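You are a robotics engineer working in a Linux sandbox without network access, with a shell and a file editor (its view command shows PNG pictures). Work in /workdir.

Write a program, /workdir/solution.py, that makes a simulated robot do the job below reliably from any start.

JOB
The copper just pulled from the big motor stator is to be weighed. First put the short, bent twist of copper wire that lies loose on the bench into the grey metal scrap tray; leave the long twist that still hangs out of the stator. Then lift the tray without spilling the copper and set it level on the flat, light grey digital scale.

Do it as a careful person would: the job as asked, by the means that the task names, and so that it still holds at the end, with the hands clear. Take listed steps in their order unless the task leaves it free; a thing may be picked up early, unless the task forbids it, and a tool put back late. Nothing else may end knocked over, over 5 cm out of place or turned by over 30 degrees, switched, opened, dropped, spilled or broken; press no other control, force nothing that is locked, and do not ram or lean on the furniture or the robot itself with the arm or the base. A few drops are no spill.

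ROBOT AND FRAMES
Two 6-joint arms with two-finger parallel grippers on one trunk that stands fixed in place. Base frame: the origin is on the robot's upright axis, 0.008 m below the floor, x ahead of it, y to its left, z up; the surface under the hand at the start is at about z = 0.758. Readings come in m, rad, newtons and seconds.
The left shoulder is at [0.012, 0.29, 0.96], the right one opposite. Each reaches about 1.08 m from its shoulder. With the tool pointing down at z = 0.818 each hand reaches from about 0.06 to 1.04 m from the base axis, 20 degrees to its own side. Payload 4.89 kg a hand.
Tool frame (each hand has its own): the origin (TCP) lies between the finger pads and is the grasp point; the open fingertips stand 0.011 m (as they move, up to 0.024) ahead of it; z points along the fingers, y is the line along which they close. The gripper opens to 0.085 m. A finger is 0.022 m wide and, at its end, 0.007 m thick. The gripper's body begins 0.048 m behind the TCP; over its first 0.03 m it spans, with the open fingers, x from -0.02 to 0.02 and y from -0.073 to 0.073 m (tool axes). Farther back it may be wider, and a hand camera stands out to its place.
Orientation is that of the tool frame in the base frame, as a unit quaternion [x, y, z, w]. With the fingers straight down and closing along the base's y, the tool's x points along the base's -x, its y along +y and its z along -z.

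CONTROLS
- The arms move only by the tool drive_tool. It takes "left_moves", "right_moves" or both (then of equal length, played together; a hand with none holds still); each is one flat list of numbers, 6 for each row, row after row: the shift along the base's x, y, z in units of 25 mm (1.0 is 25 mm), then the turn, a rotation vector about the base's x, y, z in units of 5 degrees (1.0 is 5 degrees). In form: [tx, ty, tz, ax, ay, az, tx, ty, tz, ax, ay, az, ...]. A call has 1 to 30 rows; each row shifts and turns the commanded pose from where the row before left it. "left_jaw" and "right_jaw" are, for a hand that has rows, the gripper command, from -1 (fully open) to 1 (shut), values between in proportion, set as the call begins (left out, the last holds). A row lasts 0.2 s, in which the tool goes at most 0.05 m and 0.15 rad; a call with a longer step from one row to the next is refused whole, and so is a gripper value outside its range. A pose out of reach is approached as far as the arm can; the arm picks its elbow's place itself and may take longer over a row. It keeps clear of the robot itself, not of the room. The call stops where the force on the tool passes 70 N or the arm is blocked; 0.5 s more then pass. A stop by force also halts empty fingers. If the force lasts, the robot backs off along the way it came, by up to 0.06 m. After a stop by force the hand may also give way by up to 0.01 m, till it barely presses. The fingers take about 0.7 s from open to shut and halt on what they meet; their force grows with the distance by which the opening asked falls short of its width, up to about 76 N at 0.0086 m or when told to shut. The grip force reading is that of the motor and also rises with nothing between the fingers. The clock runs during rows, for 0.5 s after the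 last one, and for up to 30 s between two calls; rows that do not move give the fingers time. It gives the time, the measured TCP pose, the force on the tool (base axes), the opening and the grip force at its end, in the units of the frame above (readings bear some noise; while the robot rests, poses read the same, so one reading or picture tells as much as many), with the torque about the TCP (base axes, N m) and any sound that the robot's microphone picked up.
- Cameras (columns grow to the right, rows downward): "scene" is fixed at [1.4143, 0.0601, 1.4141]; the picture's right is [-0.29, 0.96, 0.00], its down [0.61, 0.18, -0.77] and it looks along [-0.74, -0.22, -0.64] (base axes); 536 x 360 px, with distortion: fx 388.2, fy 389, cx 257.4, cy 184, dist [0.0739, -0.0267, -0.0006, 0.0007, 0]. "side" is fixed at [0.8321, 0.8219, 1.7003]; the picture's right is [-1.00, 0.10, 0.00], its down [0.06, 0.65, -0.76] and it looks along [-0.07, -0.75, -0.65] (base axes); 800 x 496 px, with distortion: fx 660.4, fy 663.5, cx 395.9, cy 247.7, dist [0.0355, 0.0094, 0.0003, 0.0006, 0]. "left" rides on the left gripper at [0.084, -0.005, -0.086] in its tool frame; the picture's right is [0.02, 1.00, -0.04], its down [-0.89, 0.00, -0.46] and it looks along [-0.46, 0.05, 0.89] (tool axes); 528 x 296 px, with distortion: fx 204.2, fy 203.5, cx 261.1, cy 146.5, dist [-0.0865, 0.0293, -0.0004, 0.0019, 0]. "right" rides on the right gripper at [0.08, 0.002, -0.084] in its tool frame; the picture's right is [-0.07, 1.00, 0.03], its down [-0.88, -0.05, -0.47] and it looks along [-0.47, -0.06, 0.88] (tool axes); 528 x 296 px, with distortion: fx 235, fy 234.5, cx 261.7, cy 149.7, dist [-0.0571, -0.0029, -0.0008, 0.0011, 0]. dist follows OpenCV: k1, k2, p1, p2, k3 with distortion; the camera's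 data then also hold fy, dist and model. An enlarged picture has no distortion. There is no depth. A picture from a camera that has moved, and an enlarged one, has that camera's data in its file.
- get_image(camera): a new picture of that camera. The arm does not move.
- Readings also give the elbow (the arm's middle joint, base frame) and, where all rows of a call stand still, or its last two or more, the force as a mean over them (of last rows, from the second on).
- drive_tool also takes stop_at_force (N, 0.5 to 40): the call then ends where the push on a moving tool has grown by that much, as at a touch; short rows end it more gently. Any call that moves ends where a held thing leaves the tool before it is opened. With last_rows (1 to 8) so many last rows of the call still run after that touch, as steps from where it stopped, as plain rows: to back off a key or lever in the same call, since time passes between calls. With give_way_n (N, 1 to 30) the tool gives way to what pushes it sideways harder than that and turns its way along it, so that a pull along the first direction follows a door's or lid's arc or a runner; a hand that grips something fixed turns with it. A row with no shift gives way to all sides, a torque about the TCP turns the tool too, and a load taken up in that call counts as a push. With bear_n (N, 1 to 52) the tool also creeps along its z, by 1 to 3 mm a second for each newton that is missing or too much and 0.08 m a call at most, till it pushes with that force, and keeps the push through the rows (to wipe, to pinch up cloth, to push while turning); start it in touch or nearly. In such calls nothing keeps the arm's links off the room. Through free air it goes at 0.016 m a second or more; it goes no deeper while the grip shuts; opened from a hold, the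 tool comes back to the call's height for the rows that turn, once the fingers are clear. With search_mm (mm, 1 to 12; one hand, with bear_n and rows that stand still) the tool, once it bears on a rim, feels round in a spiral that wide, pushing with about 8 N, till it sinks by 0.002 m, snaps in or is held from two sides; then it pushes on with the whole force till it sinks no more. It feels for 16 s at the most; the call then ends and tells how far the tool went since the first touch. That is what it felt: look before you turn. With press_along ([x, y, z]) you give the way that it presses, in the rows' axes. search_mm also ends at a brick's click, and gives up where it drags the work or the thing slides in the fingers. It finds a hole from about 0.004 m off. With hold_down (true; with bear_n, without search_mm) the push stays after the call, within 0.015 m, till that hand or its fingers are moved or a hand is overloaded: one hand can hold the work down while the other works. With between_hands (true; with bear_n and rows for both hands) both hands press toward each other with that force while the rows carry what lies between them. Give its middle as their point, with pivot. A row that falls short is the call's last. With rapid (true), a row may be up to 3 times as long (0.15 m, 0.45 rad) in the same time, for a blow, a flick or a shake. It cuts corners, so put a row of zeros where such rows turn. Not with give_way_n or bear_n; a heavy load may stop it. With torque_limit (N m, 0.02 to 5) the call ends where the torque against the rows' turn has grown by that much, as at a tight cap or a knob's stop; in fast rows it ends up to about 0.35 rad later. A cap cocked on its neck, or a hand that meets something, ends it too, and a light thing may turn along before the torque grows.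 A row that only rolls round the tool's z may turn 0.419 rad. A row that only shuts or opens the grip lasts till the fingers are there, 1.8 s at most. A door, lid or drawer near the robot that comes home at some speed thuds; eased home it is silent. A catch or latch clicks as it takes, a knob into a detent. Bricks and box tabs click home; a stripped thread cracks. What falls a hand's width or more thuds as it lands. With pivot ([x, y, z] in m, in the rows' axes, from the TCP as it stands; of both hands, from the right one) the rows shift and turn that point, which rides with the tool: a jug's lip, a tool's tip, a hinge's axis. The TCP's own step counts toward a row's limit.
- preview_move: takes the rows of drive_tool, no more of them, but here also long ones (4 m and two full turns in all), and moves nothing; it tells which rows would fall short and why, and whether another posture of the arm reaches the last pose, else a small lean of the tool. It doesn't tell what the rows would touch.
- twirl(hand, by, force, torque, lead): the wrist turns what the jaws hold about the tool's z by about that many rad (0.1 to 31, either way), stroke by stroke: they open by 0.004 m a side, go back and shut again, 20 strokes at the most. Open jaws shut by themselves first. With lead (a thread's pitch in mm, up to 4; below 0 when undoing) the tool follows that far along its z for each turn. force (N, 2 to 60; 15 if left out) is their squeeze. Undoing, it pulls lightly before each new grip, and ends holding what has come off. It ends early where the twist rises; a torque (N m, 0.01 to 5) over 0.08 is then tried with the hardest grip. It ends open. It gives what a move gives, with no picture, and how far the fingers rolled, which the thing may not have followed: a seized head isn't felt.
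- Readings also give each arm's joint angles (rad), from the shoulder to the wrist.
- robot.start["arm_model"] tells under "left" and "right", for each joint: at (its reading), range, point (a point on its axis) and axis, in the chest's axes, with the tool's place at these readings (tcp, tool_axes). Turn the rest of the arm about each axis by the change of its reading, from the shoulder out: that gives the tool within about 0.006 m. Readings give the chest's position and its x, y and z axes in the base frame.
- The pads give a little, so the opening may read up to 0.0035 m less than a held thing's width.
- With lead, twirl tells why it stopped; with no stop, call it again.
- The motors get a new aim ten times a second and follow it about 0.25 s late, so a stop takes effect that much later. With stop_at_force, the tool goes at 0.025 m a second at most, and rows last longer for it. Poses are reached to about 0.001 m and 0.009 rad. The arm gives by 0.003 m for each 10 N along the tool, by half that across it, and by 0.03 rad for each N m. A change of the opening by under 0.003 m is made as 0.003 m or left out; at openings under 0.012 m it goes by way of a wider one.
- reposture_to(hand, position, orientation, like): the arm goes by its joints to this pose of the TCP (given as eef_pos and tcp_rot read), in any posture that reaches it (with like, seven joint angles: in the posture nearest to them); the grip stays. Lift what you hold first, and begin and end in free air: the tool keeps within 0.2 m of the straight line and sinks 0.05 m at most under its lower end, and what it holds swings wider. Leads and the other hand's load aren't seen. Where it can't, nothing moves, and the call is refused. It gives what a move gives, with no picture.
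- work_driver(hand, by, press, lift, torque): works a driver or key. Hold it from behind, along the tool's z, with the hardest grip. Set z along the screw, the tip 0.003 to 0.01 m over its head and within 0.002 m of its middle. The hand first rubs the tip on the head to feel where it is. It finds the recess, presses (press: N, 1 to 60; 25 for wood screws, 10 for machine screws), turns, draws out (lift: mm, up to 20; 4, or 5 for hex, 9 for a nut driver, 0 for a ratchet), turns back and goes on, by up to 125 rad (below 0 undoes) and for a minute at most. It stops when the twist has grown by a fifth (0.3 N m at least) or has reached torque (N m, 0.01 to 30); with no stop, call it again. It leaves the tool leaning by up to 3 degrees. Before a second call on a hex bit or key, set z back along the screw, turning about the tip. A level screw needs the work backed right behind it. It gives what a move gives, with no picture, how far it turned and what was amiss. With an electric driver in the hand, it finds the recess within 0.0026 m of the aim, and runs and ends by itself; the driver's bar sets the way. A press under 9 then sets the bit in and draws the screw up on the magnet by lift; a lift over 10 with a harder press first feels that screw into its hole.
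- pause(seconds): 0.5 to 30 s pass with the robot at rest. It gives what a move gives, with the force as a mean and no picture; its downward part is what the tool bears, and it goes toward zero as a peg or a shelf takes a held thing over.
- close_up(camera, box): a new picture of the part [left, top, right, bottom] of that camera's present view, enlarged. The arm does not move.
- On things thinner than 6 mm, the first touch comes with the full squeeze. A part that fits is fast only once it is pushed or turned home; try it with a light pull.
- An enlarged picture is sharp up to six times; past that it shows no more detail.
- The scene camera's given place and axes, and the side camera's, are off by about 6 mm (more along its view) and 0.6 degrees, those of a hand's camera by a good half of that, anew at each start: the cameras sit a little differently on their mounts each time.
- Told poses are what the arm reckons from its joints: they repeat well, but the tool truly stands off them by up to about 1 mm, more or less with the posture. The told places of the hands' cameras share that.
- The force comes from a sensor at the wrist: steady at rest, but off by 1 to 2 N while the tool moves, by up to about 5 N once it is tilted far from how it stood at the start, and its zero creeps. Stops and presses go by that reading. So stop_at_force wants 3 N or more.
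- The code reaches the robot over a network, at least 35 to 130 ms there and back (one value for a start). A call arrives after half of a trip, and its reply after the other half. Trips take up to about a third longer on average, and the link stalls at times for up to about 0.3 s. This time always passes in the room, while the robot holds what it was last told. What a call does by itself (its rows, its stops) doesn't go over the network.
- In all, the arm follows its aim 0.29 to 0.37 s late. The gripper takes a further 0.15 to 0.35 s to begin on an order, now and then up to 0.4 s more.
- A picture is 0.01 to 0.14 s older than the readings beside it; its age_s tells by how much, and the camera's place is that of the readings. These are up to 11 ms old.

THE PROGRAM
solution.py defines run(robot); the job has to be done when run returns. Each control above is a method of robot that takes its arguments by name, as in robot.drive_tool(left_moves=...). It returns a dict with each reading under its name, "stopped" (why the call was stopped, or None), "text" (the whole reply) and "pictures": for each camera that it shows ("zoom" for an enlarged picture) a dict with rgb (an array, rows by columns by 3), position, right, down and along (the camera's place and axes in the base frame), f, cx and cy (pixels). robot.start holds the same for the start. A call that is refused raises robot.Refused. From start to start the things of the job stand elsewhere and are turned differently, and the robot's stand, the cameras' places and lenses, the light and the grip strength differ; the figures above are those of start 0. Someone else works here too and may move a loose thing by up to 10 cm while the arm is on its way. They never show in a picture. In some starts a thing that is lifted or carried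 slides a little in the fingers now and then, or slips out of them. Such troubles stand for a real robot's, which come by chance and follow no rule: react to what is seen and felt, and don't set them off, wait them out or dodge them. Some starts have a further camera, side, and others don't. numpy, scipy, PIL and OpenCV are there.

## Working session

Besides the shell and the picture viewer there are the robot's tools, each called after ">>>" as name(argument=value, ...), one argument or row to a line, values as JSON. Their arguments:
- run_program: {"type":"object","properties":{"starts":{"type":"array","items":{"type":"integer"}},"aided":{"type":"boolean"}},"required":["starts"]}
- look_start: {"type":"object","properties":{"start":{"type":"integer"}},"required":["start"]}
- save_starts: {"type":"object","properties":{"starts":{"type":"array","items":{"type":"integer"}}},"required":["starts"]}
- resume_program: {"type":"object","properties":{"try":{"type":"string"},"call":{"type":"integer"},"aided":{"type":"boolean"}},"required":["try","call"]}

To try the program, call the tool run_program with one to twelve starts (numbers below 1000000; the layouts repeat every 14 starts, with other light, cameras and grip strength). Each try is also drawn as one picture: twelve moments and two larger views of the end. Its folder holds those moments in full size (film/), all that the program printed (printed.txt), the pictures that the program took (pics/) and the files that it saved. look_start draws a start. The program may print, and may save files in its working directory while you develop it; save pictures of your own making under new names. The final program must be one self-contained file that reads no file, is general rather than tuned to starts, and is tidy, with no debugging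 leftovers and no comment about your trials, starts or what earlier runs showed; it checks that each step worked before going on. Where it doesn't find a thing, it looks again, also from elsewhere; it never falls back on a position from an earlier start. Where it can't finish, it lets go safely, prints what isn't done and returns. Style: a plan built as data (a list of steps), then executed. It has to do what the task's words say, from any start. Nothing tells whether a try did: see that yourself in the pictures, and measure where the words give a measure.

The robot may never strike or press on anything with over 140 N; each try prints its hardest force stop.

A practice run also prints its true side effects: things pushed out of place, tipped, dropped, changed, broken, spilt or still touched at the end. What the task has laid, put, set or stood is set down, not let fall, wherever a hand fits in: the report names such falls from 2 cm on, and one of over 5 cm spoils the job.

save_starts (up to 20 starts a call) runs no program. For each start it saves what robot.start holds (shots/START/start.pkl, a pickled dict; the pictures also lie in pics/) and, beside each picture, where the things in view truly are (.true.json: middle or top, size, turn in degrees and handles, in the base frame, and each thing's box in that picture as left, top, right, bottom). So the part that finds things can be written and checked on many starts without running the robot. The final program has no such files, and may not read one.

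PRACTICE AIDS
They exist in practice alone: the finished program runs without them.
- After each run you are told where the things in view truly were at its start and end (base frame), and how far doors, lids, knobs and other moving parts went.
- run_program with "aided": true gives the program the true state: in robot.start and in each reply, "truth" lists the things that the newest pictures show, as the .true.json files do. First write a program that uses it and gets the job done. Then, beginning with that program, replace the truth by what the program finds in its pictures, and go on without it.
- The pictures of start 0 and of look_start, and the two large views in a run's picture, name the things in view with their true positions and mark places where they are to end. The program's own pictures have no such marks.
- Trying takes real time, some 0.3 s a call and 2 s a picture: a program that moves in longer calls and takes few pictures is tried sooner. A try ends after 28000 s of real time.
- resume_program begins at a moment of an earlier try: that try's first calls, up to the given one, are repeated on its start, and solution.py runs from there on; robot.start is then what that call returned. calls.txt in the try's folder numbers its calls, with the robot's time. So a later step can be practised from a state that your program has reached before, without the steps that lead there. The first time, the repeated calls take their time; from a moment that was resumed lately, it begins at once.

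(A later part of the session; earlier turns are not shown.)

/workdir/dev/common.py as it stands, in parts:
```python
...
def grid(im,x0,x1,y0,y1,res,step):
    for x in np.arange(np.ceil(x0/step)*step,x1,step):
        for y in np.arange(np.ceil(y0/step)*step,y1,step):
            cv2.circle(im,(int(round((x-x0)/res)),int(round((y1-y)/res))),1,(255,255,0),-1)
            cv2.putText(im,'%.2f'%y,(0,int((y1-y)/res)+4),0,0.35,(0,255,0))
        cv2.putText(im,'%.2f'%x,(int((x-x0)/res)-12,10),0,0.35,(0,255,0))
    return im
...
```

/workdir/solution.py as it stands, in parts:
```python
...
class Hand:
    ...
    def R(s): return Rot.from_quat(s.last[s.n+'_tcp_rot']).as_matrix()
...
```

View /workdir/dev/a.png

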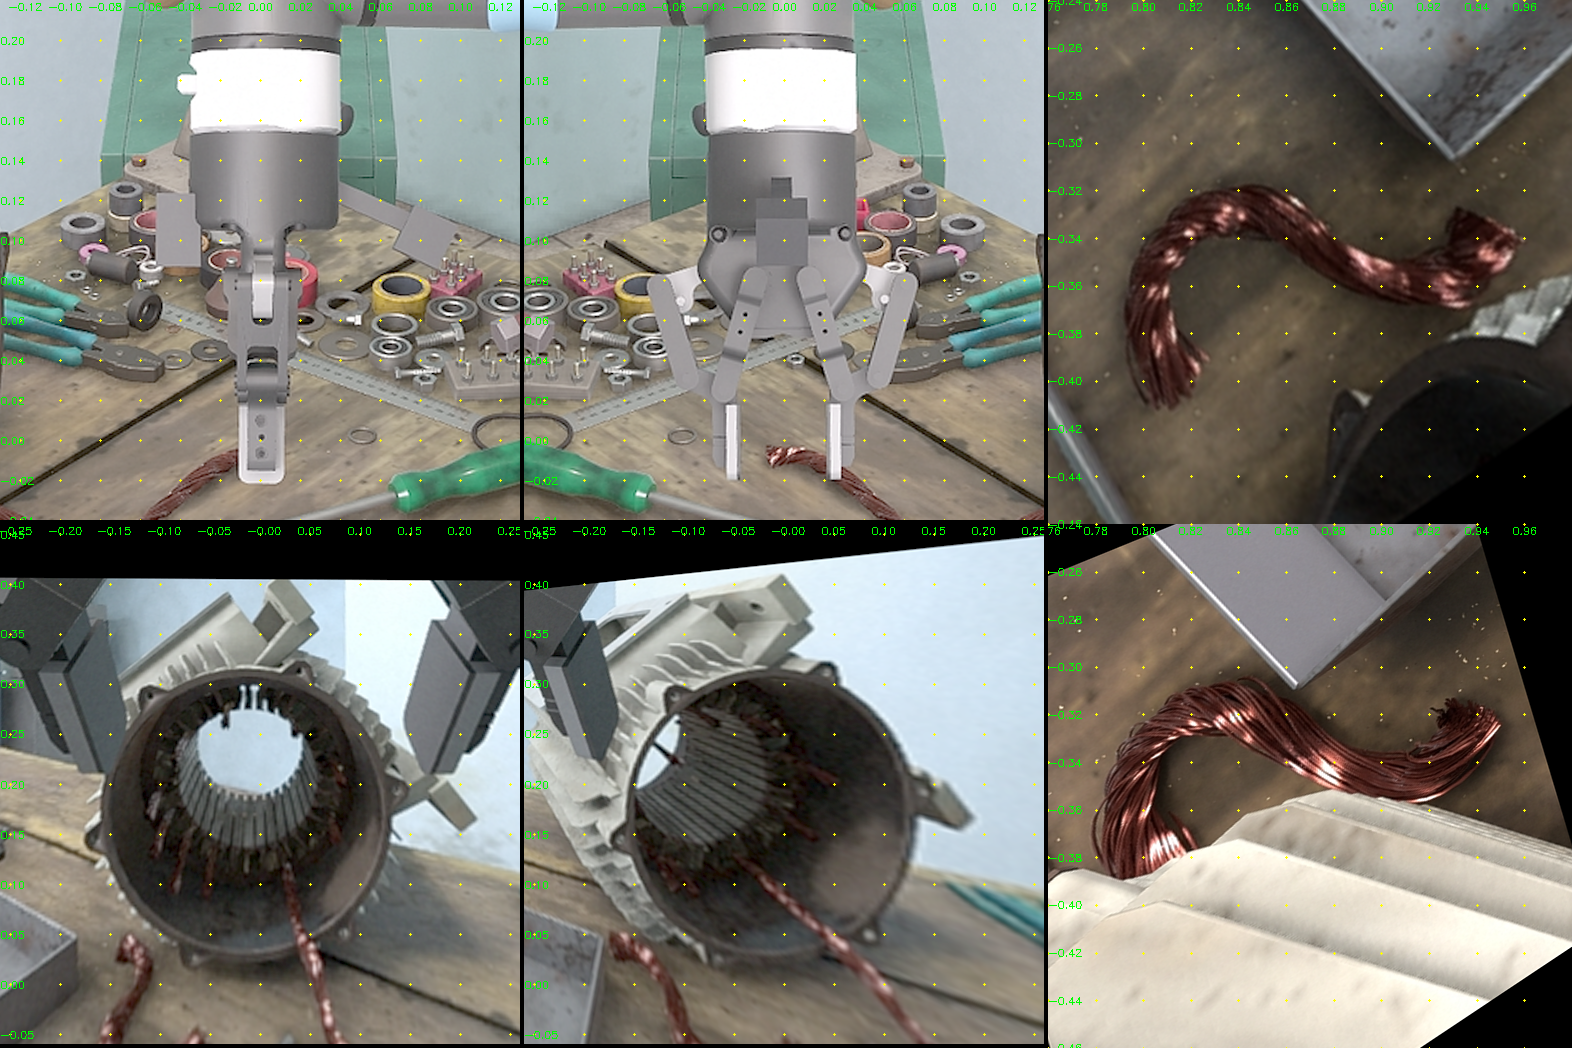

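```bash
cd /workdir/dev; cat > p0_head.py <<'E'
"""Put the loose copper twist into the scrap tray, then set the tray level on the scale.

The job is the list PLAN at the end of this file. Things are found by fitting their shapes to
camera pictures, and heights are confirmed by touch. Lengths are in m, angles in rad.
"""
import itertools
from dataclasses import dataclass

import cv2
import numpy as np
from scipy import ndimage
from scipy.optimize import least_squares
from scipy.spatial.transform import Rotation

UP = np.array([0.0, 0.0, 1.0])

# The things, each in its own frame.
TRAY_SIZE = (0.340, 0.250, 0.055)       # between the middles of its walls, and its height
TRAY_FLOOR = 0.003
SCALE_SIZE = (0.220, 0.170, 0.018)      # its x points from the pan towards the display
PAN_MIDDLE = np.array([-0.018, 0.0, 0.018])
PAN_REACH = 0.070                       # from the pan's middle to its border
BUTTON_MIDDLE = np.array([0.086, 0.055, 0.019])
BUTTON_RADIUS = 0.009
MOUTH_RADIUS = 0.146                    # the stator's open end
STATOR_RADIUS = 0.172                   # over its fins
STATOR_LENGTH = 0.36
TWIST_RADIUS = 0.009
TWIST_CURVE = 0.001 * np.array([        # its middle line, about its centre of mass
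    (-47, -50), (-58, -30), (-61, -10), (-54, 9), (-41, 20), (-24, 24), (-6, 18),
    (11, 7), (29, -3), (48, -7), (65, -3), (77, 8), (79, 21)])
TWIST_SHARE = 0.16                      # its part of the loaded tray's weight

# The robot and its workplace.
BENCH_GUESS = 0.75                      # only where the search for the bench's height begins
HIGH = 1.23                             # a hand this high is above everything on the bench
PLATE_HALF = (0.150, 0.555)             # the robot's shoulder plate, which is at the tray's height
JAW_OPEN = 0.085
ROW_SHIFT, ROW_TURN, MAX_ROWS = 0.025, np.radians(5), 30


class Setback(Exception):
    """A step did not go as planned; it may be tried again."""


# ---------------------------------------------------------------- geometry

def norm(v):
    return np.linalg.norm(v, axis=-1)


def unit(v):
    return v / np.maximum(norm(v), 1e-9)[..., None]


def dot(a, b):
    return np.sum(a * b, axis=-1)


def heading(angle):
    """The level unit vector at this angle from the base's x."""
    return np.stack([np.cos(angle), np.sin(angle), np.zeros_like(angle, float)], -1)


def wrap(angle, period=2 * np.pi):
    return (angle + period / 2) % period - period / 2


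def turn(rotvec):
    return Rotation.from_rotvec(rotvec).as_matrix()


def frame(z, x):
    """Axes with this z and with their x as near to the given one as it can be."""
    z = unit(z)
    y = unit(np.cross(z, x))
    return np.stack([np.cross(y, z), y, np.broadcast_to(z, y.shape)], -1)


def box_distance(points, half):
    """Signed distance from a box about the origin, negative inside."""
    over = np.abs(points) - half
    return norm(np.maximum(over, 0)) + np.minimum(over.max(-1), 0)


def resample(line, count):
    """Evenly spaced points along a polyline."""
    arc = np.r_[0, np.cumsum(norm(np.diff(line, axis=0)))]
    at = np.linspace(0, arc[-1], count)
    return np.stack([np.interp(at, arc, column) for column in np.transpose(line)], -1)


@dataclass
class Pose:
    """A place p and axes R (columns) in the base frame, or a stack of such poses."""
    p: np.ndarray
    R: np.ndarray

    @staticmethod
    def level(p, yaw):
        return Pose(np.asarray(p, float), frame(UP, heading(yaw)))

    @staticmethod
    def stack(poses):
        return Pose(np.concatenate([pose.p.reshape(-1, 3) for pose in poses]),
                    np.concatenate([pose.R.reshape(-1, 3, 3) for pose in poses]))

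    @property
    def yaw(self):
        return np.arctan2(self.R[..., 1, 0], self.R[..., 0, 0])

    @property
    def tilt(self):
        return np.arccos(np.clip(self.R[..., 2, 2], -1, 1))

    def __getitem__(self, index):
        return Pose(self.p[index], self.R[index])

    def __matmul__(self, other):
        return Pose(self.p + (self.R @ other.p[..., None])[..., 0], self.R @ other.R)

    def inverse(self):
        back = np.swapaxes(self.R, -1, -2)
        return Pose(-(back @ self.p[..., None])[..., 0], back)

    def shifted(self, by):
        return Pose(self.p + by, self.R)

    def backed(self, by):
        """This tool pose, drawn back along the fingers."""
        return self.shifted(-by * self.R[..., 2])

    def to_base(self, points):
        return np.atleast_2d(points) @ np.swapaxes(self.R, -1, -2) + self.p[..., None, :]

    def to_local(self, points):
        return (np.atleast_2d(points) - self.p[..., None, :]) @ self.R


def straight(poses, step=0.03, angle=0.1):
    """The poses after the first on straight ways through the given ones, at most a step apart."""
    parts = []
    for a, b in zip(poses, poses[1:]):
        swing = Rotation.from_matrix(b.R @ a.R.T).as_rotvec()
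        count = int(np.ceil(max(norm(b.p - a.p) / step, norm(swing) / angle, 1)))
        share = np.arange(1, count + 1)[:, None] / count
        parts.append(Pose(a.p + share * (b.p - a.p), turn(share * swing) @ a.R))
    return Pose.stack(parts)


@dataclass
class Thing:
    """A thing as it was seen: the pose of its foot, its size over the usual one, and the fit."""
    pose: Pose
    growth: np.ndarray
    score: float

    def at(self, points):
        return self.pose.to_base(points * self.growth)


def stator_distance(stator, points):
    """Distance from the stator, whose frame lies under its mouth with x pointing out of it."""
    local = stator.pose.to_local(points)
    radial = np.hypot(local[..., 1], local[..., 2] - STATOR_RADIUS)
    axial = local[..., 0] + STATOR_LENGTH / 2
    body = box_distance(np.stack([axial, radial], -1), (STATOR_LENGTH / 2, STATOR_RADIUS))
    fittings = box_distance(np.stack([axial, local[..., 1], local[..., 2] - 0.29], -1),
                            (STATOR_LENGTH / 2 - 0.03, 0.23, 0.13))
    return np.minimum(body, fittings)


def wall_distance(tray, points):
    """Distance from the tray's walls."""
    local = tray.pose.to_local(points)
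    size = TRAY_SIZE * tray.growth
    return np.hypot(box_distance(local[..., :2], size[:2] / 2),
                    np.maximum(local[..., 2] - size[2], 0))


def rim_of(size, count=60):
    """Points round the top of a box that stands on the origin."""
    corners = np.array([(1, 1, 2), (-1, 1, 2), (-1, -1, 2), (1, -1, 2), (1, 1, 2)]) / 2 * size
    return np.concatenate([np.linspace(a, b, count // 4, endpoint=False)
                           for a, b in zip(corners, corners[1:])])


TWIST_LINE = np.c_[resample(TWIST_CURVE, 45), np.full(45, TWIST_RADIUS)]
TWIST_WAIST = 24                        # the point of that line where it is straight and balanced


E
cat > p2_arm.py <<'E'
# ---------------------------------------------------------------- the arms

def fingertip(opening):
    """How far the fingertips stand ahead of the TCP at this opening."""
    return 0.024 - 0.013 * (opening / JAW_OPEN) ** 2.6


def hand_balls(opening):
    """The hand as balls (x, y, z, radius) in the tool frame."""
    tip, side = fingertip(opening), opening / 2
    balls = [(0, 0, -0.075, 0.03), (0.085, 0, -0.1, 0.024)]
    balls += [(0, 0, -back, 0.043) for back in (0.125, 0.16, 0.2)]
    for sign in (-1, 1):
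        balls += [(x, sign * (side + 0.004), tip - back, 0.007)
                  for x in (-0.006, 0.006) for back in (0.005, 0.014, 0.023, 0.032)]
        balls += [(0, sign * (side + 0.016), tip - 0.05, 0.021),
                  (0, sign * (side / 2 + 0.035), tip - 0.07, 0.025), (0, sign * 0.05, -0.075, 0.024)]
        balls += [(-0.04, sign * 0.012, -back, 0.016) for back in (0.096, 0.114)]
    return np.array(balls)


class Arm:
    """One arm: its readings, its geometry and its moves."""

    def __init__(self, robot, side):
        self.robot, self.side, self.reply = robot, side, robot.start
        model = robot.start["arm_model"][side]
        joints, across = np.array(model["point"]), np.array(model["axis"][1])
        self.base = joints[0] + robot.start["chest position"]
        self.offset = (joints[5] - joints[0]) @ across
        self.upper, self.fore = norm(joints[3] - joints[0]), norm(joints[4] - joints[3])
        self.wrist, self.hand = norm(joints[6] - joints[5]), norm(model["tcp"] - joints[6])
        self.roll_limit = model["range"][6][1] - 0.12
        self.camera = self.pose.to_local(robot.start["pictures"][side]["position"])[0]
        self.aim = self.pose                # the commanded pose, from which the next rows count

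    def read(self, name):
        return np.array(self.reply[f"{self.side}_{name}"], float)

    @property
    def pose(self):
        return Pose(self.read("eef_pos"), Rotation.from_quat(self.read("tcp_rot")).as_matrix())

    @property
    def opening(self):
        return float(self.read("gripper_width"))

    def posture(self, p, z):
        """For the tool at p pointing along z: the joint centres, the wrist's axis, spare reach."""
        wrist = p - self.hand * z
        away = wrist - self.base
        flat = np.maximum(norm(away[..., :2]), abs(self.offset))
        out = heading(np.arctan2(away[..., 1], away[..., 0]) - np.arcsin(self.offset / flat))
        across = np.cross(UP, out)
        axis = unit(np.cross(z, across))
        knuckle = wrist - self.wrist * axis
        span = knuckle - self.offset * across - self.base
        length = norm(span)[..., None]
        along = (length ** 2 + self.upper ** 2 - self.fore ** 2) / (2 * length)
        rise = np.sqrt(np.maximum(self.upper ** 2 - along ** 2, 0))
        elbow = self.base + along * unit(span) + rise * np.cross(unit(span), across)
        chain = [self.base + self.offset * across, elbow + self.offset * across, elbow,
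                 self.base + span, knuckle, wrist]
        spare = np.minimum(self.upper + self.fore - 0.012 - length[..., 0], dot(span, out) - 0.17)
        return chain, axis, np.minimum(spare, 0.8 - np.abs(dot(z, across)))

    def roll(self, pose):
        """The last joint's angle at this pose."""
        back, z = -pose.R[..., 0], pose.R[..., 2]
        axis = self.posture(pose.p, z)[1]
        return np.arctan2(dot(back, np.cross(z, axis)), dot(back, axis))

    def reaches(self, pose, margin=0.0):
        spare = self.posture(pose.p, pose.R[..., 2])[2]
        return (spare > margin) & (np.abs(self.roll(pose)) < self.roll_limit)

    def balls(self, pose, opening):
        """Centres and radii of balls that cover the hand and the arm at this pose."""
        hand = hand_balls(opening)
        chain = self.posture(pose.p, pose.R[..., 2])[0]
        links = [a + share * (b - a) for a, b, count in zip(chain, chain[1:], (8, 3, 8, 3, 3))
                 for share in np.linspace(0, 1, count)]
        centres = np.concatenate([pose.to_base(hand[:, :3]), np.stack(links, -2)], -2)
        return centres, np.r_[hand[:, 3], np.full(len(links), 0.065)]

    def swing(self, goal, inward=0.0, upward=0.0):
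        """A way to the goal round the shoulder, bowed in and up, that keeps the roll in range."""
        ends = []
        for pose in (self.aim, goal):
            x, y, _ = pose.p - self.base
            ends.append(np.r_[np.arctan2(y, x), np.hypot(x, y), pose.p[2], self.roll(pose),
                              pose.R[:, 2]])
        change = np.abs(ends[1] - ends[0])
        length = change[0] * max(ends[0][1], ends[1][1]) + norm(change[1:3]) + 2 * (inward + upward)
        count = int(max(length / 0.035, (change[0] + change[3] + norm(change[4:])) / 0.12)) + 2
        way = np.linspace(*ends, count)
        bow = np.sqrt(np.abs(np.sin(np.linspace(0, np.pi, count))))[:, None]
        p = (self.base * (1, 1, 0) + heading(way[:, 0]) * (way[:, 1:2] - inward * bow)
             + UP * (way[:, 2:3] + upward * bow))
        z, roll = unit(way[:, 4:]), way[:, 3:4]
        axis = self.posture(p, z)[1]
        poses = Pose(p, frame(z, -axis * np.cos(roll) - np.cross(z, axis) * np.sin(roll)))
        return straight([poses[i] for i in range(count)], 0.045, 0.14)

    def rows(self, way):
        poses = Pose.stack([self.aim, way])
        swings = Rotation.from_matrix(poses.R[1:] @ np.swapaxes(poses.R[:-1], 1, 2)).as_rotvec()
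        rows = np.c_[np.diff(poses.p, axis=0) / ROW_SHIFT, swings / ROW_TURN]
        return {f"{self.side}_moves": rows.ravel().tolist()}

    def allows(self, way):
        """Whether the robot itself finds this way in reach and clear of its own body."""
        count = len(way.p)
        picks = np.unique(np.linspace(0, count - 1, min(count, MAX_ROWS)).round().astype(int))
        return "fall short" not in self.robot.preview_move(**self.rows(way[picks]))["text"]

    def drive(self, way, **options):
        """Go through these poses; returns why the move was stopped, or None."""
        for first in range(0, len(way.p), MAX_ROWS):
            part = way[first:first + MAX_ROWS]
            self.reply = self.robot.drive_tool(**self.rows(part), **options)
            if self.reply["stopped"]:
                self.aim = self.pose
                return self.reply["stopped"]
            self.aim = part[-1]
        return None

    def follow(self, way, **options):
        """Go through these poses, where nothing is expected in the way."""
        stopped = self.drive(way, **options)
        if stopped or norm(self.pose.p - self.aim.p) > 0.015:
            self.aim = self.pose
            raise Setback(f"the {self.side} hand did not get there ({stopped or 'it fell short'})")

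    def move(self, *poses, step=0.03, **options):
        self.follow(straight([self.aim, *poses], step), **options)

    def settle(self, goal):
        """In free air: go to the goal, counting from where the hand truly is."""
        self.aim = self.pose
        self.move(goal, step=0.02)

    def feel(self, goal, force, step=0.002):
        """Creep towards the goal; returns whether something was touched on the way."""
        return self.drive(straight([self.aim, goal], step), stop_at_force=force) is not None

    def set_jaws(self, opening):
        jaw = float(np.clip(1 - 2 * opening / JAW_OPEN, -1, 1))
        self.drive(Pose.stack([self.aim] * 3), **{f"{self.side}_jaw": jaw})

    def load(self):
        """The downward force on the hand, at rest."""
        self.reply = self.robot.pause(seconds=0.5)
        return -self.read("wrist_force")[2]


E
cat > p3_plan.py <<'E'
# ---------------------------------------------------------------- choosing poses and ways

TWIST_OPENING, WALL_OPENING = 0.042, 0.036
HOVER = 0.07                            # the last look is taken this far back from a grip
CARRY = 0.042                           # the carried tray's underside above the bench
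BUTTON_GAP = 0.012


def stator_gap(arm, poses, opening, stator):
    """The least room between the arm and the stator at each of these poses."""
    if stator is None:
        return np.ones(poses.p.shape[:-1])
    centres, radii = arm.balls(poses, opening)
    return (stator_distance(stator, centres) - radii).min(-1)


def wall_gap(poses, opening, tray):
    """The least room between the hand and the tray's walls at each of these poses."""
    balls = hand_balls(opening)
    return (wall_distance(tray, poses.to_base(balls[:, :3])) - balls[:, 3]).min(-1)


def safe_swing(arm, goal, stator):
    """A way through free air to the goal, or None."""
    ends = stator_gap(arm, Pose.stack([arm.aim, goal]), arm.opening, stator).min()
    for inward, upward in ((0, 0), (0.04, 0), (0.08, 0.02), (0.15, 0.04), (0.25, 0.08)):
        way = arm.swing(goal, inward, upward)
        gap = stator_gap(arm, way, arm.opening, stator).min()
        if arm.reaches(way, -0.008).all() and gap > min(0.04, ends - 0.004) and arm.allows(way):
            return way
    return None


def viewpoints(arm, target, distance, towards, lowest, stator):
    """Hand poses, best first, whose camera sees the target past the fingers from about there."""
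    tilt, around, roll, far = (grid.ravel() for grid in np.meshgrid(
        np.radians([2, 12, 22, 32, 42, 52, 62]), np.radians(np.arange(0, 360, 20)),
        np.radians(np.arange(0, 360, 30)), [1, 1.2, 1.5]))
    outward = heading(around) * np.sin(tilt)[:, None] + UP * np.cos(tilt)[:, None]
    axes = frame(-outward, heading(roll)) @ turn([0, np.radians(19), 0])
    poses = Pose(target + outward * (distance * far)[:, None] - axes @ arm.camera, axes)
    cost = (np.arccos(np.clip(outward @ unit(towards), -1, 1)) + 0.8 * far
            + 0.1 * np.abs(arm.roll(poses) - arm.roll(arm.aim)) + 0.1 * np.abs(arm.roll(poses)))
    usable = np.flatnonzero(arm.reaches(poses, 0.01) & (poses.p[:, 2] > lowest))
    usable = usable[stator_gap(arm, poses[usable], JAW_OPEN, stator) > 0.05]
    return [poses[i] for i in usable[np.argsort(cost[usable])[:40:4]]]


def twist_grips(arm, twist, tray, stator):
    """(cost, pose) of the ways to pinch the twist with the fingertips down on what it lies on."""
    line = twist.at(TWIST_LINE)
    shift, flip, lean, bank = (grid.ravel() for grid in np.meshgrid(
        np.arange(-6, 6), [-1, 1], np.radians(np.arange(-36, 37, 4)), np.radians([-8, 0, 8])))
    index = TWIST_WAIST + shift
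    along = unit((line[index + 2] - line[index - 2]) * (1, 1, 0)) * flip[:, None]
    axes = frame(along * np.tan(lean)[:, None] + np.cross(UP, along) * np.tan(bank)[:, None] - UP,
                 along)
    lowest = np.abs(axes[:, 2]) @ (0.011, TWIST_OPENING / 2 + 0.007, fingertip(TWIST_OPENING))
    poses = Pose(line[index], axes).backed(((lowest - TWIST_RADIUS) / -axes[:, 2, 2])[:, None])
    room = stator_gap(arm, poses, TWIST_OPENING, stator)
    walls = np.min([wall_gap(poses.backed(by), TWIST_OPENING, tray) for by in (0, 0.02, 0.04)], 0)
    cost = (0.06 * shift ** 2 + 4 * lean ** 2 + 5 * np.abs(bank) + 0.1 * np.abs(arm.roll(poses))
            + 80 * np.maximum(0.018 - room, 0) + 120 * np.maximum(0.01 - walls, 0))
    usable = (arm.reaches(poses, 0.005) & arm.reaches(poses.backed(HOVER), 0.005)
              & (room > 0.006) & (walls > 0.001))
    return [(cost[i], poses[i]) for i in np.flatnonzero(usable)]


def twist_lift(arm, held, height, tray, stator):
    """Poses that draw the held twist out from under the stator and raise the hand to height."""
    start = arm.aim.shifted(0.015 * UP)
    options = []
    for angle, length in itertools.product(np.radians(np.arange(-90, 91, 15)),
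                                           np.arange(0, 0.17, 0.02)):
        out = start.shifted(length * heading(stator.pose.yaw + angle) + 0.015 * UP)
        top = out.shifted((height - out.p[2]) * UP)
        way = straight([start, out, top], 0.01)
        points = way.to_base(held)
        gaps = [stator_distance(stator, points).min(-1) - TWIST_RADIUS - 0.01,
                wall_distance(tray, points).min(-1) - TWIST_RADIUS,
                stator_gap(arm, way, arm.opening, stator), wall_gap(way, arm.opening, tray)]
        squeeze = np.maximum(0.025 - np.array(gaps), 0) ** 2
        cost = 1000 * (squeeze.max(1) + squeeze[:, -1]).sum() + length + 0.02 * abs(angle)
        options.append((cost + 10 * (not arm.reaches(way).all()), [start, out, top]))
    return min(options, key=lambda option: option[0])[1]


def twist_berth(arm, held, tray, stator):
    """The way at this height to where the held twist hangs over the middle of the tray."""
    half = (TRAY_SIZE * tray.growth)[:2] / 2
    middle = Pose.level(arm.aim.to_base(held).mean(0), 0.0)
    x, y, yaw = (grid.ravel() for grid in np.meshgrid(
        np.arange(-0.1, 0.101, 0.01), np.arange(-0.06, 0.061, 0.01),
        np.radians(np.arange(-90, 91, 15))))
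    places = tray.pose.to_base(np.c_[x, y, 0 * x]) * (1, 1, 0) + middle.p * UP
    over = Pose.level(places, yaw) @ (middle.inverse() @ arm.aim)
    down = over.shifted((tray.pose.p[2] + TWIST_RADIUS - middle.p[2]) * UP)
    inside = -box_distance(tray.pose.to_local(over.to_base(held))[..., :2], half).max(-1)
    usable = np.flatnonzero(arm.reaches(over, 0.005) & arm.reaches(down, 0.005) & (inside > 0.022)
                            & (wall_gap(down, TWIST_OPENING, tray) > 0.008))
    cost = np.hypot(x, 1.5 * y) + 0.02 * np.abs(yaw) + np.maximum(0.045 - inside, 0)
    for i in usable[np.argsort(cost[usable])[:60]]:
        for aside in (0, 0.04, 0.08):
            via = straight([arm.aim, over[i]], norm(over.p[i] - arm.aim.p) / 1.9 + 1e-6, np.pi)[0]
            way = straight([arm.aim, via.shifted(aside * stator.pose.R[:, 0]), over[i]], 0.025)
            if (stator_distance(stator, way.to_base(held)).min() > TWIST_RADIUS + 0.012
                    and stator_gap(arm, way, arm.opening, stator).min() > 0.012
                    and arm.reaches(way).all()):
                return way
    return None


def tray_room(poses, tray, stator):
    """The least room between the tray at these poses and the stator or the robot's plate."""
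    rim = poses.to_base(rim_of(TRAY_SIZE * tray.growth))
    return np.minimum(stator_distance(stator, rim), box_distance(rim[..., :2], PLATE_HALF)).min(-1)


def tray_berths(tray, scale, stator, clutter):
    """(cost, pose) of places on the pan where the tray keeps off the tare button and all else."""
    half = (TRAY_SIZE * tray.growth)[:2] / 2 + 0.002
    steps = np.arange(-0.054, 0.055, 0.003)
    offsets = np.array([(x, y, 0) for x in steps for y in steps[::2]])
    places = scale.at(PAN_MIDDLE + offsets)
    berths = []
    for yaw in np.radians(np.arange(0, 180, 5)):
        poses = Pose.level(places, np.full(len(places), yaw))
        gap = box_distance(poses.to_local(scale.at(BUTTON_MIDDLE))[:, 0, :2], half)
        clear = gap > BUTTON_RADIUS + BUTTON_GAP
        if not clear.any():
            continue
        poses = poses[clear]
        room = tray_room(poses.shifted(0.025 * UP), tray, stator)
        if len(clutter):
            room = np.minimum(room, box_distance(poses.to_local(clutter)[..., :2], half).min(-1))
        cost = norm(offsets[clear]) + 1.5 * np.maximum(0.022 - room, 0)
        best = np.argmin(cost)
        if room[best] > 0.008:
            berths += [(cost[best], Pose.level(poses.p[best], yaw + flip)) for flip in (0, np.pi)]
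    return berths


def tray_route(start, end, tray, stator):
    """The tray's poses from start to end, its middle near the straight line, with most room."""
    share = np.linspace(0, 1, 29)
    swing = wrap(end.yaw - start.yaw)
    aside = np.cross(UP, unit(end.p - start.p))
    options = []
    for first, second, early, late in itertools.product(
            np.arange(-0.06, 0.061, 0.02), np.arange(-0.04, 0.041, 0.02),
            (0.1, 0.33, 0.6), (0.45, 0.67, 0.85, 1.0)):
        knots = (0, 0.25, 0.67, 1)
        bow = np.interp(share, knots, (0, first, second, 0))
        poses = Pose.level(start.p + share[:, None] * (end.p - start.p) + bow[:, None] * aside,
                           start.yaw + swing * np.interp(share, knots, (0, early, late, 1)))
        room = tray_room(poses, tray, stator)
        cost = (100 * np.sum(np.maximum(0.04 - room, 0) ** 2) + abs(first) + abs(second)
                + 0.03 * (abs(early - 0.3) + abs(late - 0.7)))
        if room.min() > min(0.008, room[0] - 0.002):
            options.append((cost, poses))
    return min(options, key=lambda option: option[0])[1] if options else None


def wall_grips(tray, balance):
    """Costs and poses, in the tray's frame, of grips on its long walls near the balance point."""
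    size = TRAY_SIZE * tray.growth
    wall, flip, shift, lean = (grid.ravel() for grid in np.meshgrid(
        [-1, 1], [-1, 1], np.arange(-0.045, 0.046, 0.015), np.radians(np.arange(-30, 31, 6))))
    along = np.outer(flip, (1.0, 0, 0))
    poses = Pose(np.c_[balance + shift, wall * size[1] / 2, np.full(len(wall), size[2] - 0.018)],
                 frame(along * np.tan(lean)[:, None] - UP, along))
    usable = wall_gap(tray.pose @ poses, WALL_OPENING, tray) > 0.007
    return (0.6 * np.abs(shift) + 0.06 * lean ** 2)[usable], poses[usable]


def tray_carries(arms, tray, balance, berths, height, stator):
    """Yields (arm, grip in the tray's frame, route of the tray), the best first."""
    costs, grips = wall_grips(tray, balance)
    start = Pose.level(np.r_[tray.pose.p[:2], height], tray.pose.yaw)

    def workable(arm, poses):
        return arm.reaches(poses, 0.003) & (stator_gap(arm, poses, WALL_OPENING, stator) > 0.02)

    options = []
    for arm in arms:
        taken = tray.pose @ grips
        usable = np.flatnonzero(workable(arm, taken) & workable(arm, taken.backed(HOVER)))
        for number, (cost, berth) in enumerate(berths):
            cost += 0.01 * abs(wrap(berth.yaw - start.yaw))
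            options += [(cost + costs[i] + 0.03 * norm(taken.p[i] - arm.base), arm, i, number)
                        for i in usable[workable(arm, berth @ grips[usable])]]
    routes = {}
    for _, arm, i, number in sorted(options, key=lambda option: option[0]):
        if number not in routes:
            berth = berths[number][1]
            routes[number] = tray_route(start, berth.shifted((height - berth.p[2]) * UP), tray,
                                        stator)
        if routes[number] is not None:
            way = routes[number] @ grips[i]
            if workable(arm, way).all() and np.abs(np.diff(arm.roll(way))).max() < 1:
                yield arm, grips[i], routes[number]


E
cat > p4_aided.py <<'E'
import pickle
class Job:
    def __init__(s,robot):
        s.robot=robot; s.arms=[Arm(robot,x) for x in('left','right')]; s.T={}; s.note(robot.start); s.data=[]; s.stator=None; s.n=0
    def note(s,rep):
        for x in rep.get('truth',[]):
            n=x['name']+('#top' if 'top' in x else '')
            if n in s.T and 'centre' in x and 'burnt' not in n and 'bolt' not in n and 'ring' not in n and norm(np.array(x['centre'])-s.T[n]['centre'])>0.004: print('   MOVED',n,s.T[n]['centre'],s.T[n].get('yaw'),'->',x['centre'],x.get('yaw'),x.get('tilt'))
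            s.T[n]=x
    def snap(s,cam,tag):
        h,w=s.robot.start['pictures'][cam]['rgb'].shape[:2]
        r=s.robot.close_up(camera=cam,box=[0,0,w,h]); print('snap',tag,cam,max(a.reply['time'] for a in s.arms)); s.note(r)
        s.data.append(dict(tag=tag,cam=cam,pic=r['pictures']['zoom'],T=dict(s.T),balls=[a.balls(a.pose,a.opening) for a in s.arms],hand={a.side:(a.pose.p,a.pose.R,a.opening) for a in s.arms}))
    def things(s):
        t=s.T['copper scrap tray'];z=s.bench
        s.tray=Thing(Pose.level(np.r_[t['centre'][:2],t['centre'][2]-0.0275],np.radians(t['yaw'])),np.ones(3),1)
        t=s.T['scrap scale pan#top'];y=np.radians(t['yaw']-90)
        s.scale=Thing(Pose.level(np.r_[t['top'][:2],z]+0.018*heading(y),y),np.ones(3),1)
        t=s.T['pulled copper coil'];c=np.r_[t['centre'][:2],z];best=None
        for a in np.radians(np.arange(0,360,1.)):
            for m in(1,-1):
                th=Thing(Pose.level(c,a),np.array([1,m,1.]),1);e=norm(th.at(TWIST_LINE)[None,:,:2]-np.array(t['corners'])[:,None,:2]).min(1).sum()
                if best is None or e<best[0]:best=(e,th)
        s.twist=best[1]
    def look(s,arm,target,dist,towards,lowest,tag):
        for pose in viewpoints(arm,target,dist,towards,lowest,s.stator):
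            way=safe_swing(arm,pose,s.stator)
            if way is not None:
                arm.follow(way,**{arm.side+'_jaw':-1}); s.snap(arm.side,tag); return
        print('NO VIEW',tag)
    def use(s,arm):
        for o in s.arms:
            if o is not arm:
                g=Pose(np.array([0.42,o.base[1]*0.85,HIGH]),frame(-UP,np.array([-1.,0,0])))
                if norm(o.pose.p-g.p)>0.02:o.follow(safe_swing(o,g,s.stator))
    def go(s):
        fixed=[c for c in('scene','side') if c in s.robot.start['pictures']]
        for a in s.arms:a.move(a.aim.shifted((HIGH-a.aim.p[2])*UP),step=0.045)
        for c in fixed+['left','right']:s.snap(c,'first')
        s.bench=s.T['copper scrap tray']['foot_top_z'][0]; s.things()
        mid=(s.tray.pose.p+s.scale.pose.p)/2
        arm=min(s.arms,key=lambda a:norm(a.base-mid)); s.use(arm)
        s.look(arm,mid,0.6,UP,HIGH-0.01,'over')
        s.look(arm,s.scale.pose.p*0.7+0.3*mid,0.6,UP,HIGH-0.01,'over2')
        s.stator=Thing(s.tray.pose@Pose.level([0.3196,0.2097,0],np.radians(-61)),np.ones(3),1)
        n=s.stator.pose.R[:,0]
        s.look(arm,s.stator.pose.p+UP*0.12,0.45,n+UP*0.9,s.bench+0.25,'stator')
        s.look(arm,s.tray.pose.p,0.45,UP,s.bench+0.25,'tray')
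        s.look(arm,s.twist.pose.p,0.3,UP+0.3*n,s.bench+0.15,'twist')
        for k in range(3):
            s.things(); was=s.twist.pose.p
            cost,g=min(twist_grips(arm,s.twist,s.tray,s.stator),key=lambda o:o[0]); print('grip',arm.side,cost,g.p,np.degrees(np.pi-g.tilt),stator_gap(arm,g,0.042,s.stator))
            arm.follow(safe_swing(arm,g.backed(HOVER),s.stator)); arm.set_jaws(TWIST_OPENING); s.snap(arm.side,'hover'); s.things()
            if norm(was-s.twist.pose.p)<0.004:break
        arm.settle(g.backed(0.025)); print('touch',arm.feel(g.backed(-0.012),4),arm.pose.p-g.p)
        arm.move(arm.pose.shifted(0.0025*UP)); arm.set_jaws(0.0135); print('w',arm.opening,arm.read('grasp_force'))
        held=arm.pose.to_local(s.twist.at(TWIST_LINE))
        arm.move(*twist_lift(arm,held,s.bench+0.125,s.tray,s.stator),step=0.015); s.snap(arm.side,'held');print(s.T['pulled copper coil'],arm.opening); s.things()
        arm.follow(twist_berth(arm,held,s.tray,s.stator)); s.snap(arm.side,'held2');print(s.T['pulled copper coil'],arm.opening)
        d=arm.aim.shifted((g.p[2]+TRAY_FLOOR-arm.aim.p[2])*UP)
        arm.move(d.shifted(0.03*UP),step=0.015); print('touch',arm.feel(d.shifted(-0.01*UP),4),arm.pose.p-d.p)
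        arm.set_jaws(TWIST_OPENING); arm.move(arm.aim.backed(0.03),arm.aim.backed(0.05).shifted(0.08*UP))
        s.look(arm,s.scale.pose.p,0.36,UP,s.bench+0.25,'scale')
        s.look(arm,s.tray.pose.p,0.45,UP,s.bench+0.25,'tray2')
        for k in range(3):
            s.things();was=s.tray.pose.p
            berths=tray_berths(s.tray,s.scale,s.stator,[])
            arm,grip,route=next(tray_carries(s.arms,s.tray,TWIST_SHARE*s.tray.pose.to_local(s.twist.pose.p)[0,0],berths,s.bench+CARRY,s.stator))
            print('carry',arm.side,grip.p,np.degrees(np.pi-grip.tilt),'off',s.scale.pose.to_local(route.p[-1])-PAN_MIDDLE,np.degrees(wrap(route.yaw[-1]-route.yaw[0])),tray_room(route,s.tray,s.stator).round(3)[::4])
            s.use(arm); g=s.tray.pose@grip
            arm.follow(safe_swing(arm,g.backed(HOVER),s.stator)); arm.set_jaws(WALL_OPENING); s.snap(arm.side,'wall'); s.things()
            if norm(was-s.tray.pose.p)<0.004:break
        print('allows',arm.allows(Pose.stack([g,route@grip])))
        arm.settle(g.backed(0.05)); print('touch',arm.feel(g,8,0.005)); f0=arm.load(); arm.set_jaws(0)
        way=route@grip
        arm.move(way[0],step=0.008); print('load',arm.load()-f0,arm.opening,arm.read('grasp_force'),arm.read('moment')); s.snap(arm.side,'lifted')
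        arm.follow(way[1:14]);s.snap(arm.side,'mid')
        for c in fixed:s.snap(c,'mid')
        arm.follow(way[14:]);print('load',arm.load()-f0,arm.opening,arm.read('moment'));s.snap(arm.side,'end')
        for c in fixed:s.snap(c,'end')
        print('touch',arm.feel(arm.aim.shifted(-0.04*UP),8,0.0015),arm.load()-f0,arm.pose.p[2]-g.p[2])
        arm.set_jaws(0.02); arm.move(arm.aim.backed(HOVER)); s.things()
        s.look(arm,s.scale.pose.p,0.45,UP,s.bench+0.25,'final')
        for c in fixed:s.snap(c,'final')
        print(s.T['copper scrap tray'])
def run(robot):
    np.set_printoptions(precision=4,suppress=True)
    j=Job(robot)
    try:j.go()
    except Setback as e:
        print('SETBACK',e,[(a.opening,a.read('grasp_force')) for a in j.arms])
        for c in('scene','left','right'):j.snap(c,'setback')
    finally:pickle.dump(j.data,open('data.pkl','wb'))
E
cat p0_head.py p2_arm.py p3_plan.py p4_aided.py > ../solution.py
cat > fake.py <<'E'
# kinematic stand-in for quick planning checks
import sys,time; sys.path.insert(0,'/workdir')
from common import load
import numpy as np, solution as S
from scipy.spatial.transform import Rotation as Ro
class Fake:
    def __init__(s,n):
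        s.start,T=load(n); s.start['truth']=list(T.values()); s.st=dict(s.start)
    def preview_move(s,**k): return {'text':''}
    def pause(s,**k): return dict(s.st)
    def close_up(s,**k): return {'pictures':{'zoom':None}}
    def drive_tool(s,**k):
        for h in('left','right'):
            for r in np.reshape(k.get(h+'_moves',[]),(-1,6)):
                assert np.linalg.norm(r[:3])*.025<=.05 and np.linalg.norm(r[3:])*np.radians(5)<=.15
                s.st[h+'_eef_pos']=s.st[h+'_eef_pos']+r[:3]*.025; s.st[h+'_tcp_rot']=(Ro.from_rotvec(r[3:]*np.radians(5))*Ro.from_quat(s.st[h+'_tcp_rot'])).as_quat(); s.st['time']+=.2
        return dict(s.st)
for n in range(14):
    t=time.time();print('==',n);S.run(Fake(n));print('cpu',round(time.time()-t,1))
E
python3 fake.py 2>&1 | grep -v "^snap\|^touch\|^load\|^{\|^w \|^allows"
```

```text
== 0
grip right 0.47999310660406996 [ 0.8557 -0.3321  0.7821] 15.999999999999996 0.017170320987120832
carry right [ 0.0396 -0.125   0.037 ] 0.0 off [[-0.027 -0.018  0.024]] -52.99999999999996 [0.015 0.059 0.054 0.043 0.034 0.037 0.07  0.112]
cpu 1.5
== 1
grip right 0.5850404421329687 [ 0.8236 -0.3731  0.7781] 15.999999999999996 0.020402650494286537
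carry right [ 0.0394 -0.125   0.037 ] 0.0 off [[-0.024 -0.024  0.024]] -60.99999999999997 [0.016 0.056 0.084 0.069 0.038 0.024 0.059 0.106]
cpu 1.6
== 2
grip right 0.5817470931830245 [ 0.8422 -0.3863  0.7671] 15.999999999999996 0.020257932140020682
carry right [ 0.0393 -0.125   0.037 ] 0.0 off [[-0.027 -0.018  0.024]] -57.000000000000014 [0.015 0.068 0.083 0.063 0.035 0.026 0.058 0.101]
cpu 1.4
== 3
grip right 0.5603505353724277 [ 0.4482 -0.8557  0.7751] 15.999999999999996 0.020735290232810275
carry right [ 0.0394 -0.125   0.037 ] 6.000000000000009 off [[-0.045 -0.012  0.024]] -55.00000000000004 [0.016 0.054 0.08  0.066 0.036 0.016 0.044 0.023]
cpu 3.0
== 4
grip right 0.5577082638187734 [ 0.9013 -0.1804  0.7691] 15.999999999999996 0.016272403568812335
carry left [ 0.0395 -0.125   0.037 ] 0.0 off [[-0.027 -0.018  0.024]] -59.99999999999993 [0.015 0.056 0.084 0.069 0.038 0.025 0.059 0.105]
cpu 1.3
== 5
grip right 0.5917900308561304 [ 0.8837 -0.3674  0.7721] 15.999999999999996 0.02218920322224492
carry right [ 0.0395 -0.125   0.037 ] 0.0 off [[-0.03  -0.012  0.024]] -58.99999999999999 [0.016 0.07  0.084 0.065 0.037 0.03  0.064 0.11 ]
cpu 1.4
== 6
grip left 0.5705385243903232 [0.882  0.3697 0.7684] 19.99999999999998 0.023399960896749936
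carry left [ 0.0395 -0.125   0.037 ] 0.0 off [[-0.027 -0.018  0.024]] -54.0 [0.016 0.048 0.057 0.05  0.038 0.036 0.068 0.11 ]
cpu 1.4
== 7
grip right 0.5836425791042691 [ 0.8767 -0.3184  0.7831] 15.999999999999996 0.020884334038637778
carry right [ 0.0394 -0.125   0.037 ] 0.0 off [[-0.03  -0.012  0.024]] -55.99999999999998 [0.016 0.068 0.084 0.064 0.036 0.034 0.067 0.11 ]
cpu 1.4
== 8
grip right 0.4049680149180926 [ 0.8614 -0.4278  0.7661] 15.999999999999996 0.019409674113270395
carry right [ 0.0397 -0.125   0.037 ] 0.0 off [[-0.027 -0.018  0.024]] -47.00000000000003 [0.015 0.046 0.041 0.036 0.038 0.038 0.067 0.104]
cpu 1.4
== 9
grip left 0.44691038490515383 [0.8229 0.476  0.7821] 15.999999999999996 0.017532446375656305
carry left [ 0.0396 -0.125   0.037 ] 0.0 off [[-0.027 -0.018  0.024]] -48.000000000000014 [0.016 0.058 0.056 0.046 0.041 0.04  0.069 0.107]
cpu 1.4
== 10
grip left 0.409674887101141 [0.3679 0.879  0.7671] 15.999999999999996 0.017975436375866696
carry left [ 0.0396 -0.125   0.037 ] 0.0 off [[-0.03  -0.012  0.024]] 112.0 [0.016 0.035 0.043 0.03  0.03  0.039 0.032 0.05 ]
Traceback (most recent call last):
  File "/workdir/dev/fake.py", line 19, in <module>
    t=time.time();print('==',n);S.run(Fake(n));print('cpu',round(time.time()-t,1))
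                                ~~~~~^^^^^^^^^
  File "/workdir/solution.py", line 639, in run
    try:j.go()
        ~~~~^^
  File "/workdir/solution.py", line 627, in go
    arm.follow(way[1:14]);s.snap(arm.side,'mid')
    ~~~~~~~~~~^^^^^^^^^^^
  File "/workdir/solution.py", line 321, in follow
    stopped = self.drive(way, **options)
  File "/workdir/solution.py", line 312, in drive
    self.reply = self.robot.drive_tool(**self.rows(part), **options)
                 ~~~~~~~~~~~~~~~~~~~~~^^^^^^^^^^^^^^^^^^^^^^^^^^^^^^
  File "/workdir/dev/fake.py", line 15, in drive_tool
    assert np.linalg.norm(r[:3])*.025<=.05 and np.linalg.norm(r[3:])*np.radians(5)<=.15
           ^^^^^^^^^^^^^^^^^^^^^^^^^^^^^^^^^^^^^^^^^^^^^^^^^^^^^^^^^^^^^^^^^^^^^^^^^^^^
AssertionError
```

```bash
cd /workdir/dev; sed -i 's/dot(span, out) - 0.17/dot(span, out) - 0.12/' p2_arm.py; sed -i 's/arm.follow(way\[1:14\])/arm.move(*way[1:14],step=0.025)/; s/arm.follow(way\[14:\])/arm.move(*way[14:],step=0.025)/' p4_aided.py; cat p0_head.py p2_arm.py p3_plan.py p4_aided.py > ../solution.py; sed -i 's/range(14)/range(10,14)/' fake.py; python3 fake.py 2>&1 | grep -v "^snap\|^touch\|^load\|^{\|^w \|^allows"
```

```text
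== 10
grip left 0.409674887101141 [0.3679 0.879  0.7671] 15.999999999999996 0.017975436375866696
carry left [ 0.0396 -0.125   0.037 ] 11.999999999999966 off [[-0.03  -0.012  0.024]] -78.00000000000001 [0.016 0.046 0.067 0.049 0.016 0.015 0.016 0.04 ]
cpu 2.5
== 11
grip right 0.5376152639646052 [ 0.9437 -0.2262  0.7701] 15.999999999999996 0.01647295538498926
carry left [ 0.0395 -0.125   0.037 ] 0.0 off [[-0.03  -0.024  0.024]] -58.99999999999999 [0.016 0.055 0.083 0.068 0.038 0.021 0.053 0.097]
cpu 2.5
== 12
grip right 0.493029178952506 [ 0.907  -0.2386  0.7821] 15.999999999999996 0.017230509322522083
carry left [ 0.0394 -0.125   0.037 ] 0.0 off [[-0.03  -0.012  0.024]] -50.999999999999986 [0.016 0.048 0.057 0.052 0.042 0.035 0.065 0.104]
cpu 1.3
== 13
grip left 0.561325380638776 [0.8308 0.4629 0.7654] 19.99999999999998 0.02379014530154548
carry left [ 0.0394 -0.125   0.037 ] 0.0 off [[-0.024 -0.024  0.024]] -61.00000000000002 [0.015 0.07  0.082 0.063 0.034 0.028 0.063 0.111]
cpu 1.7
```

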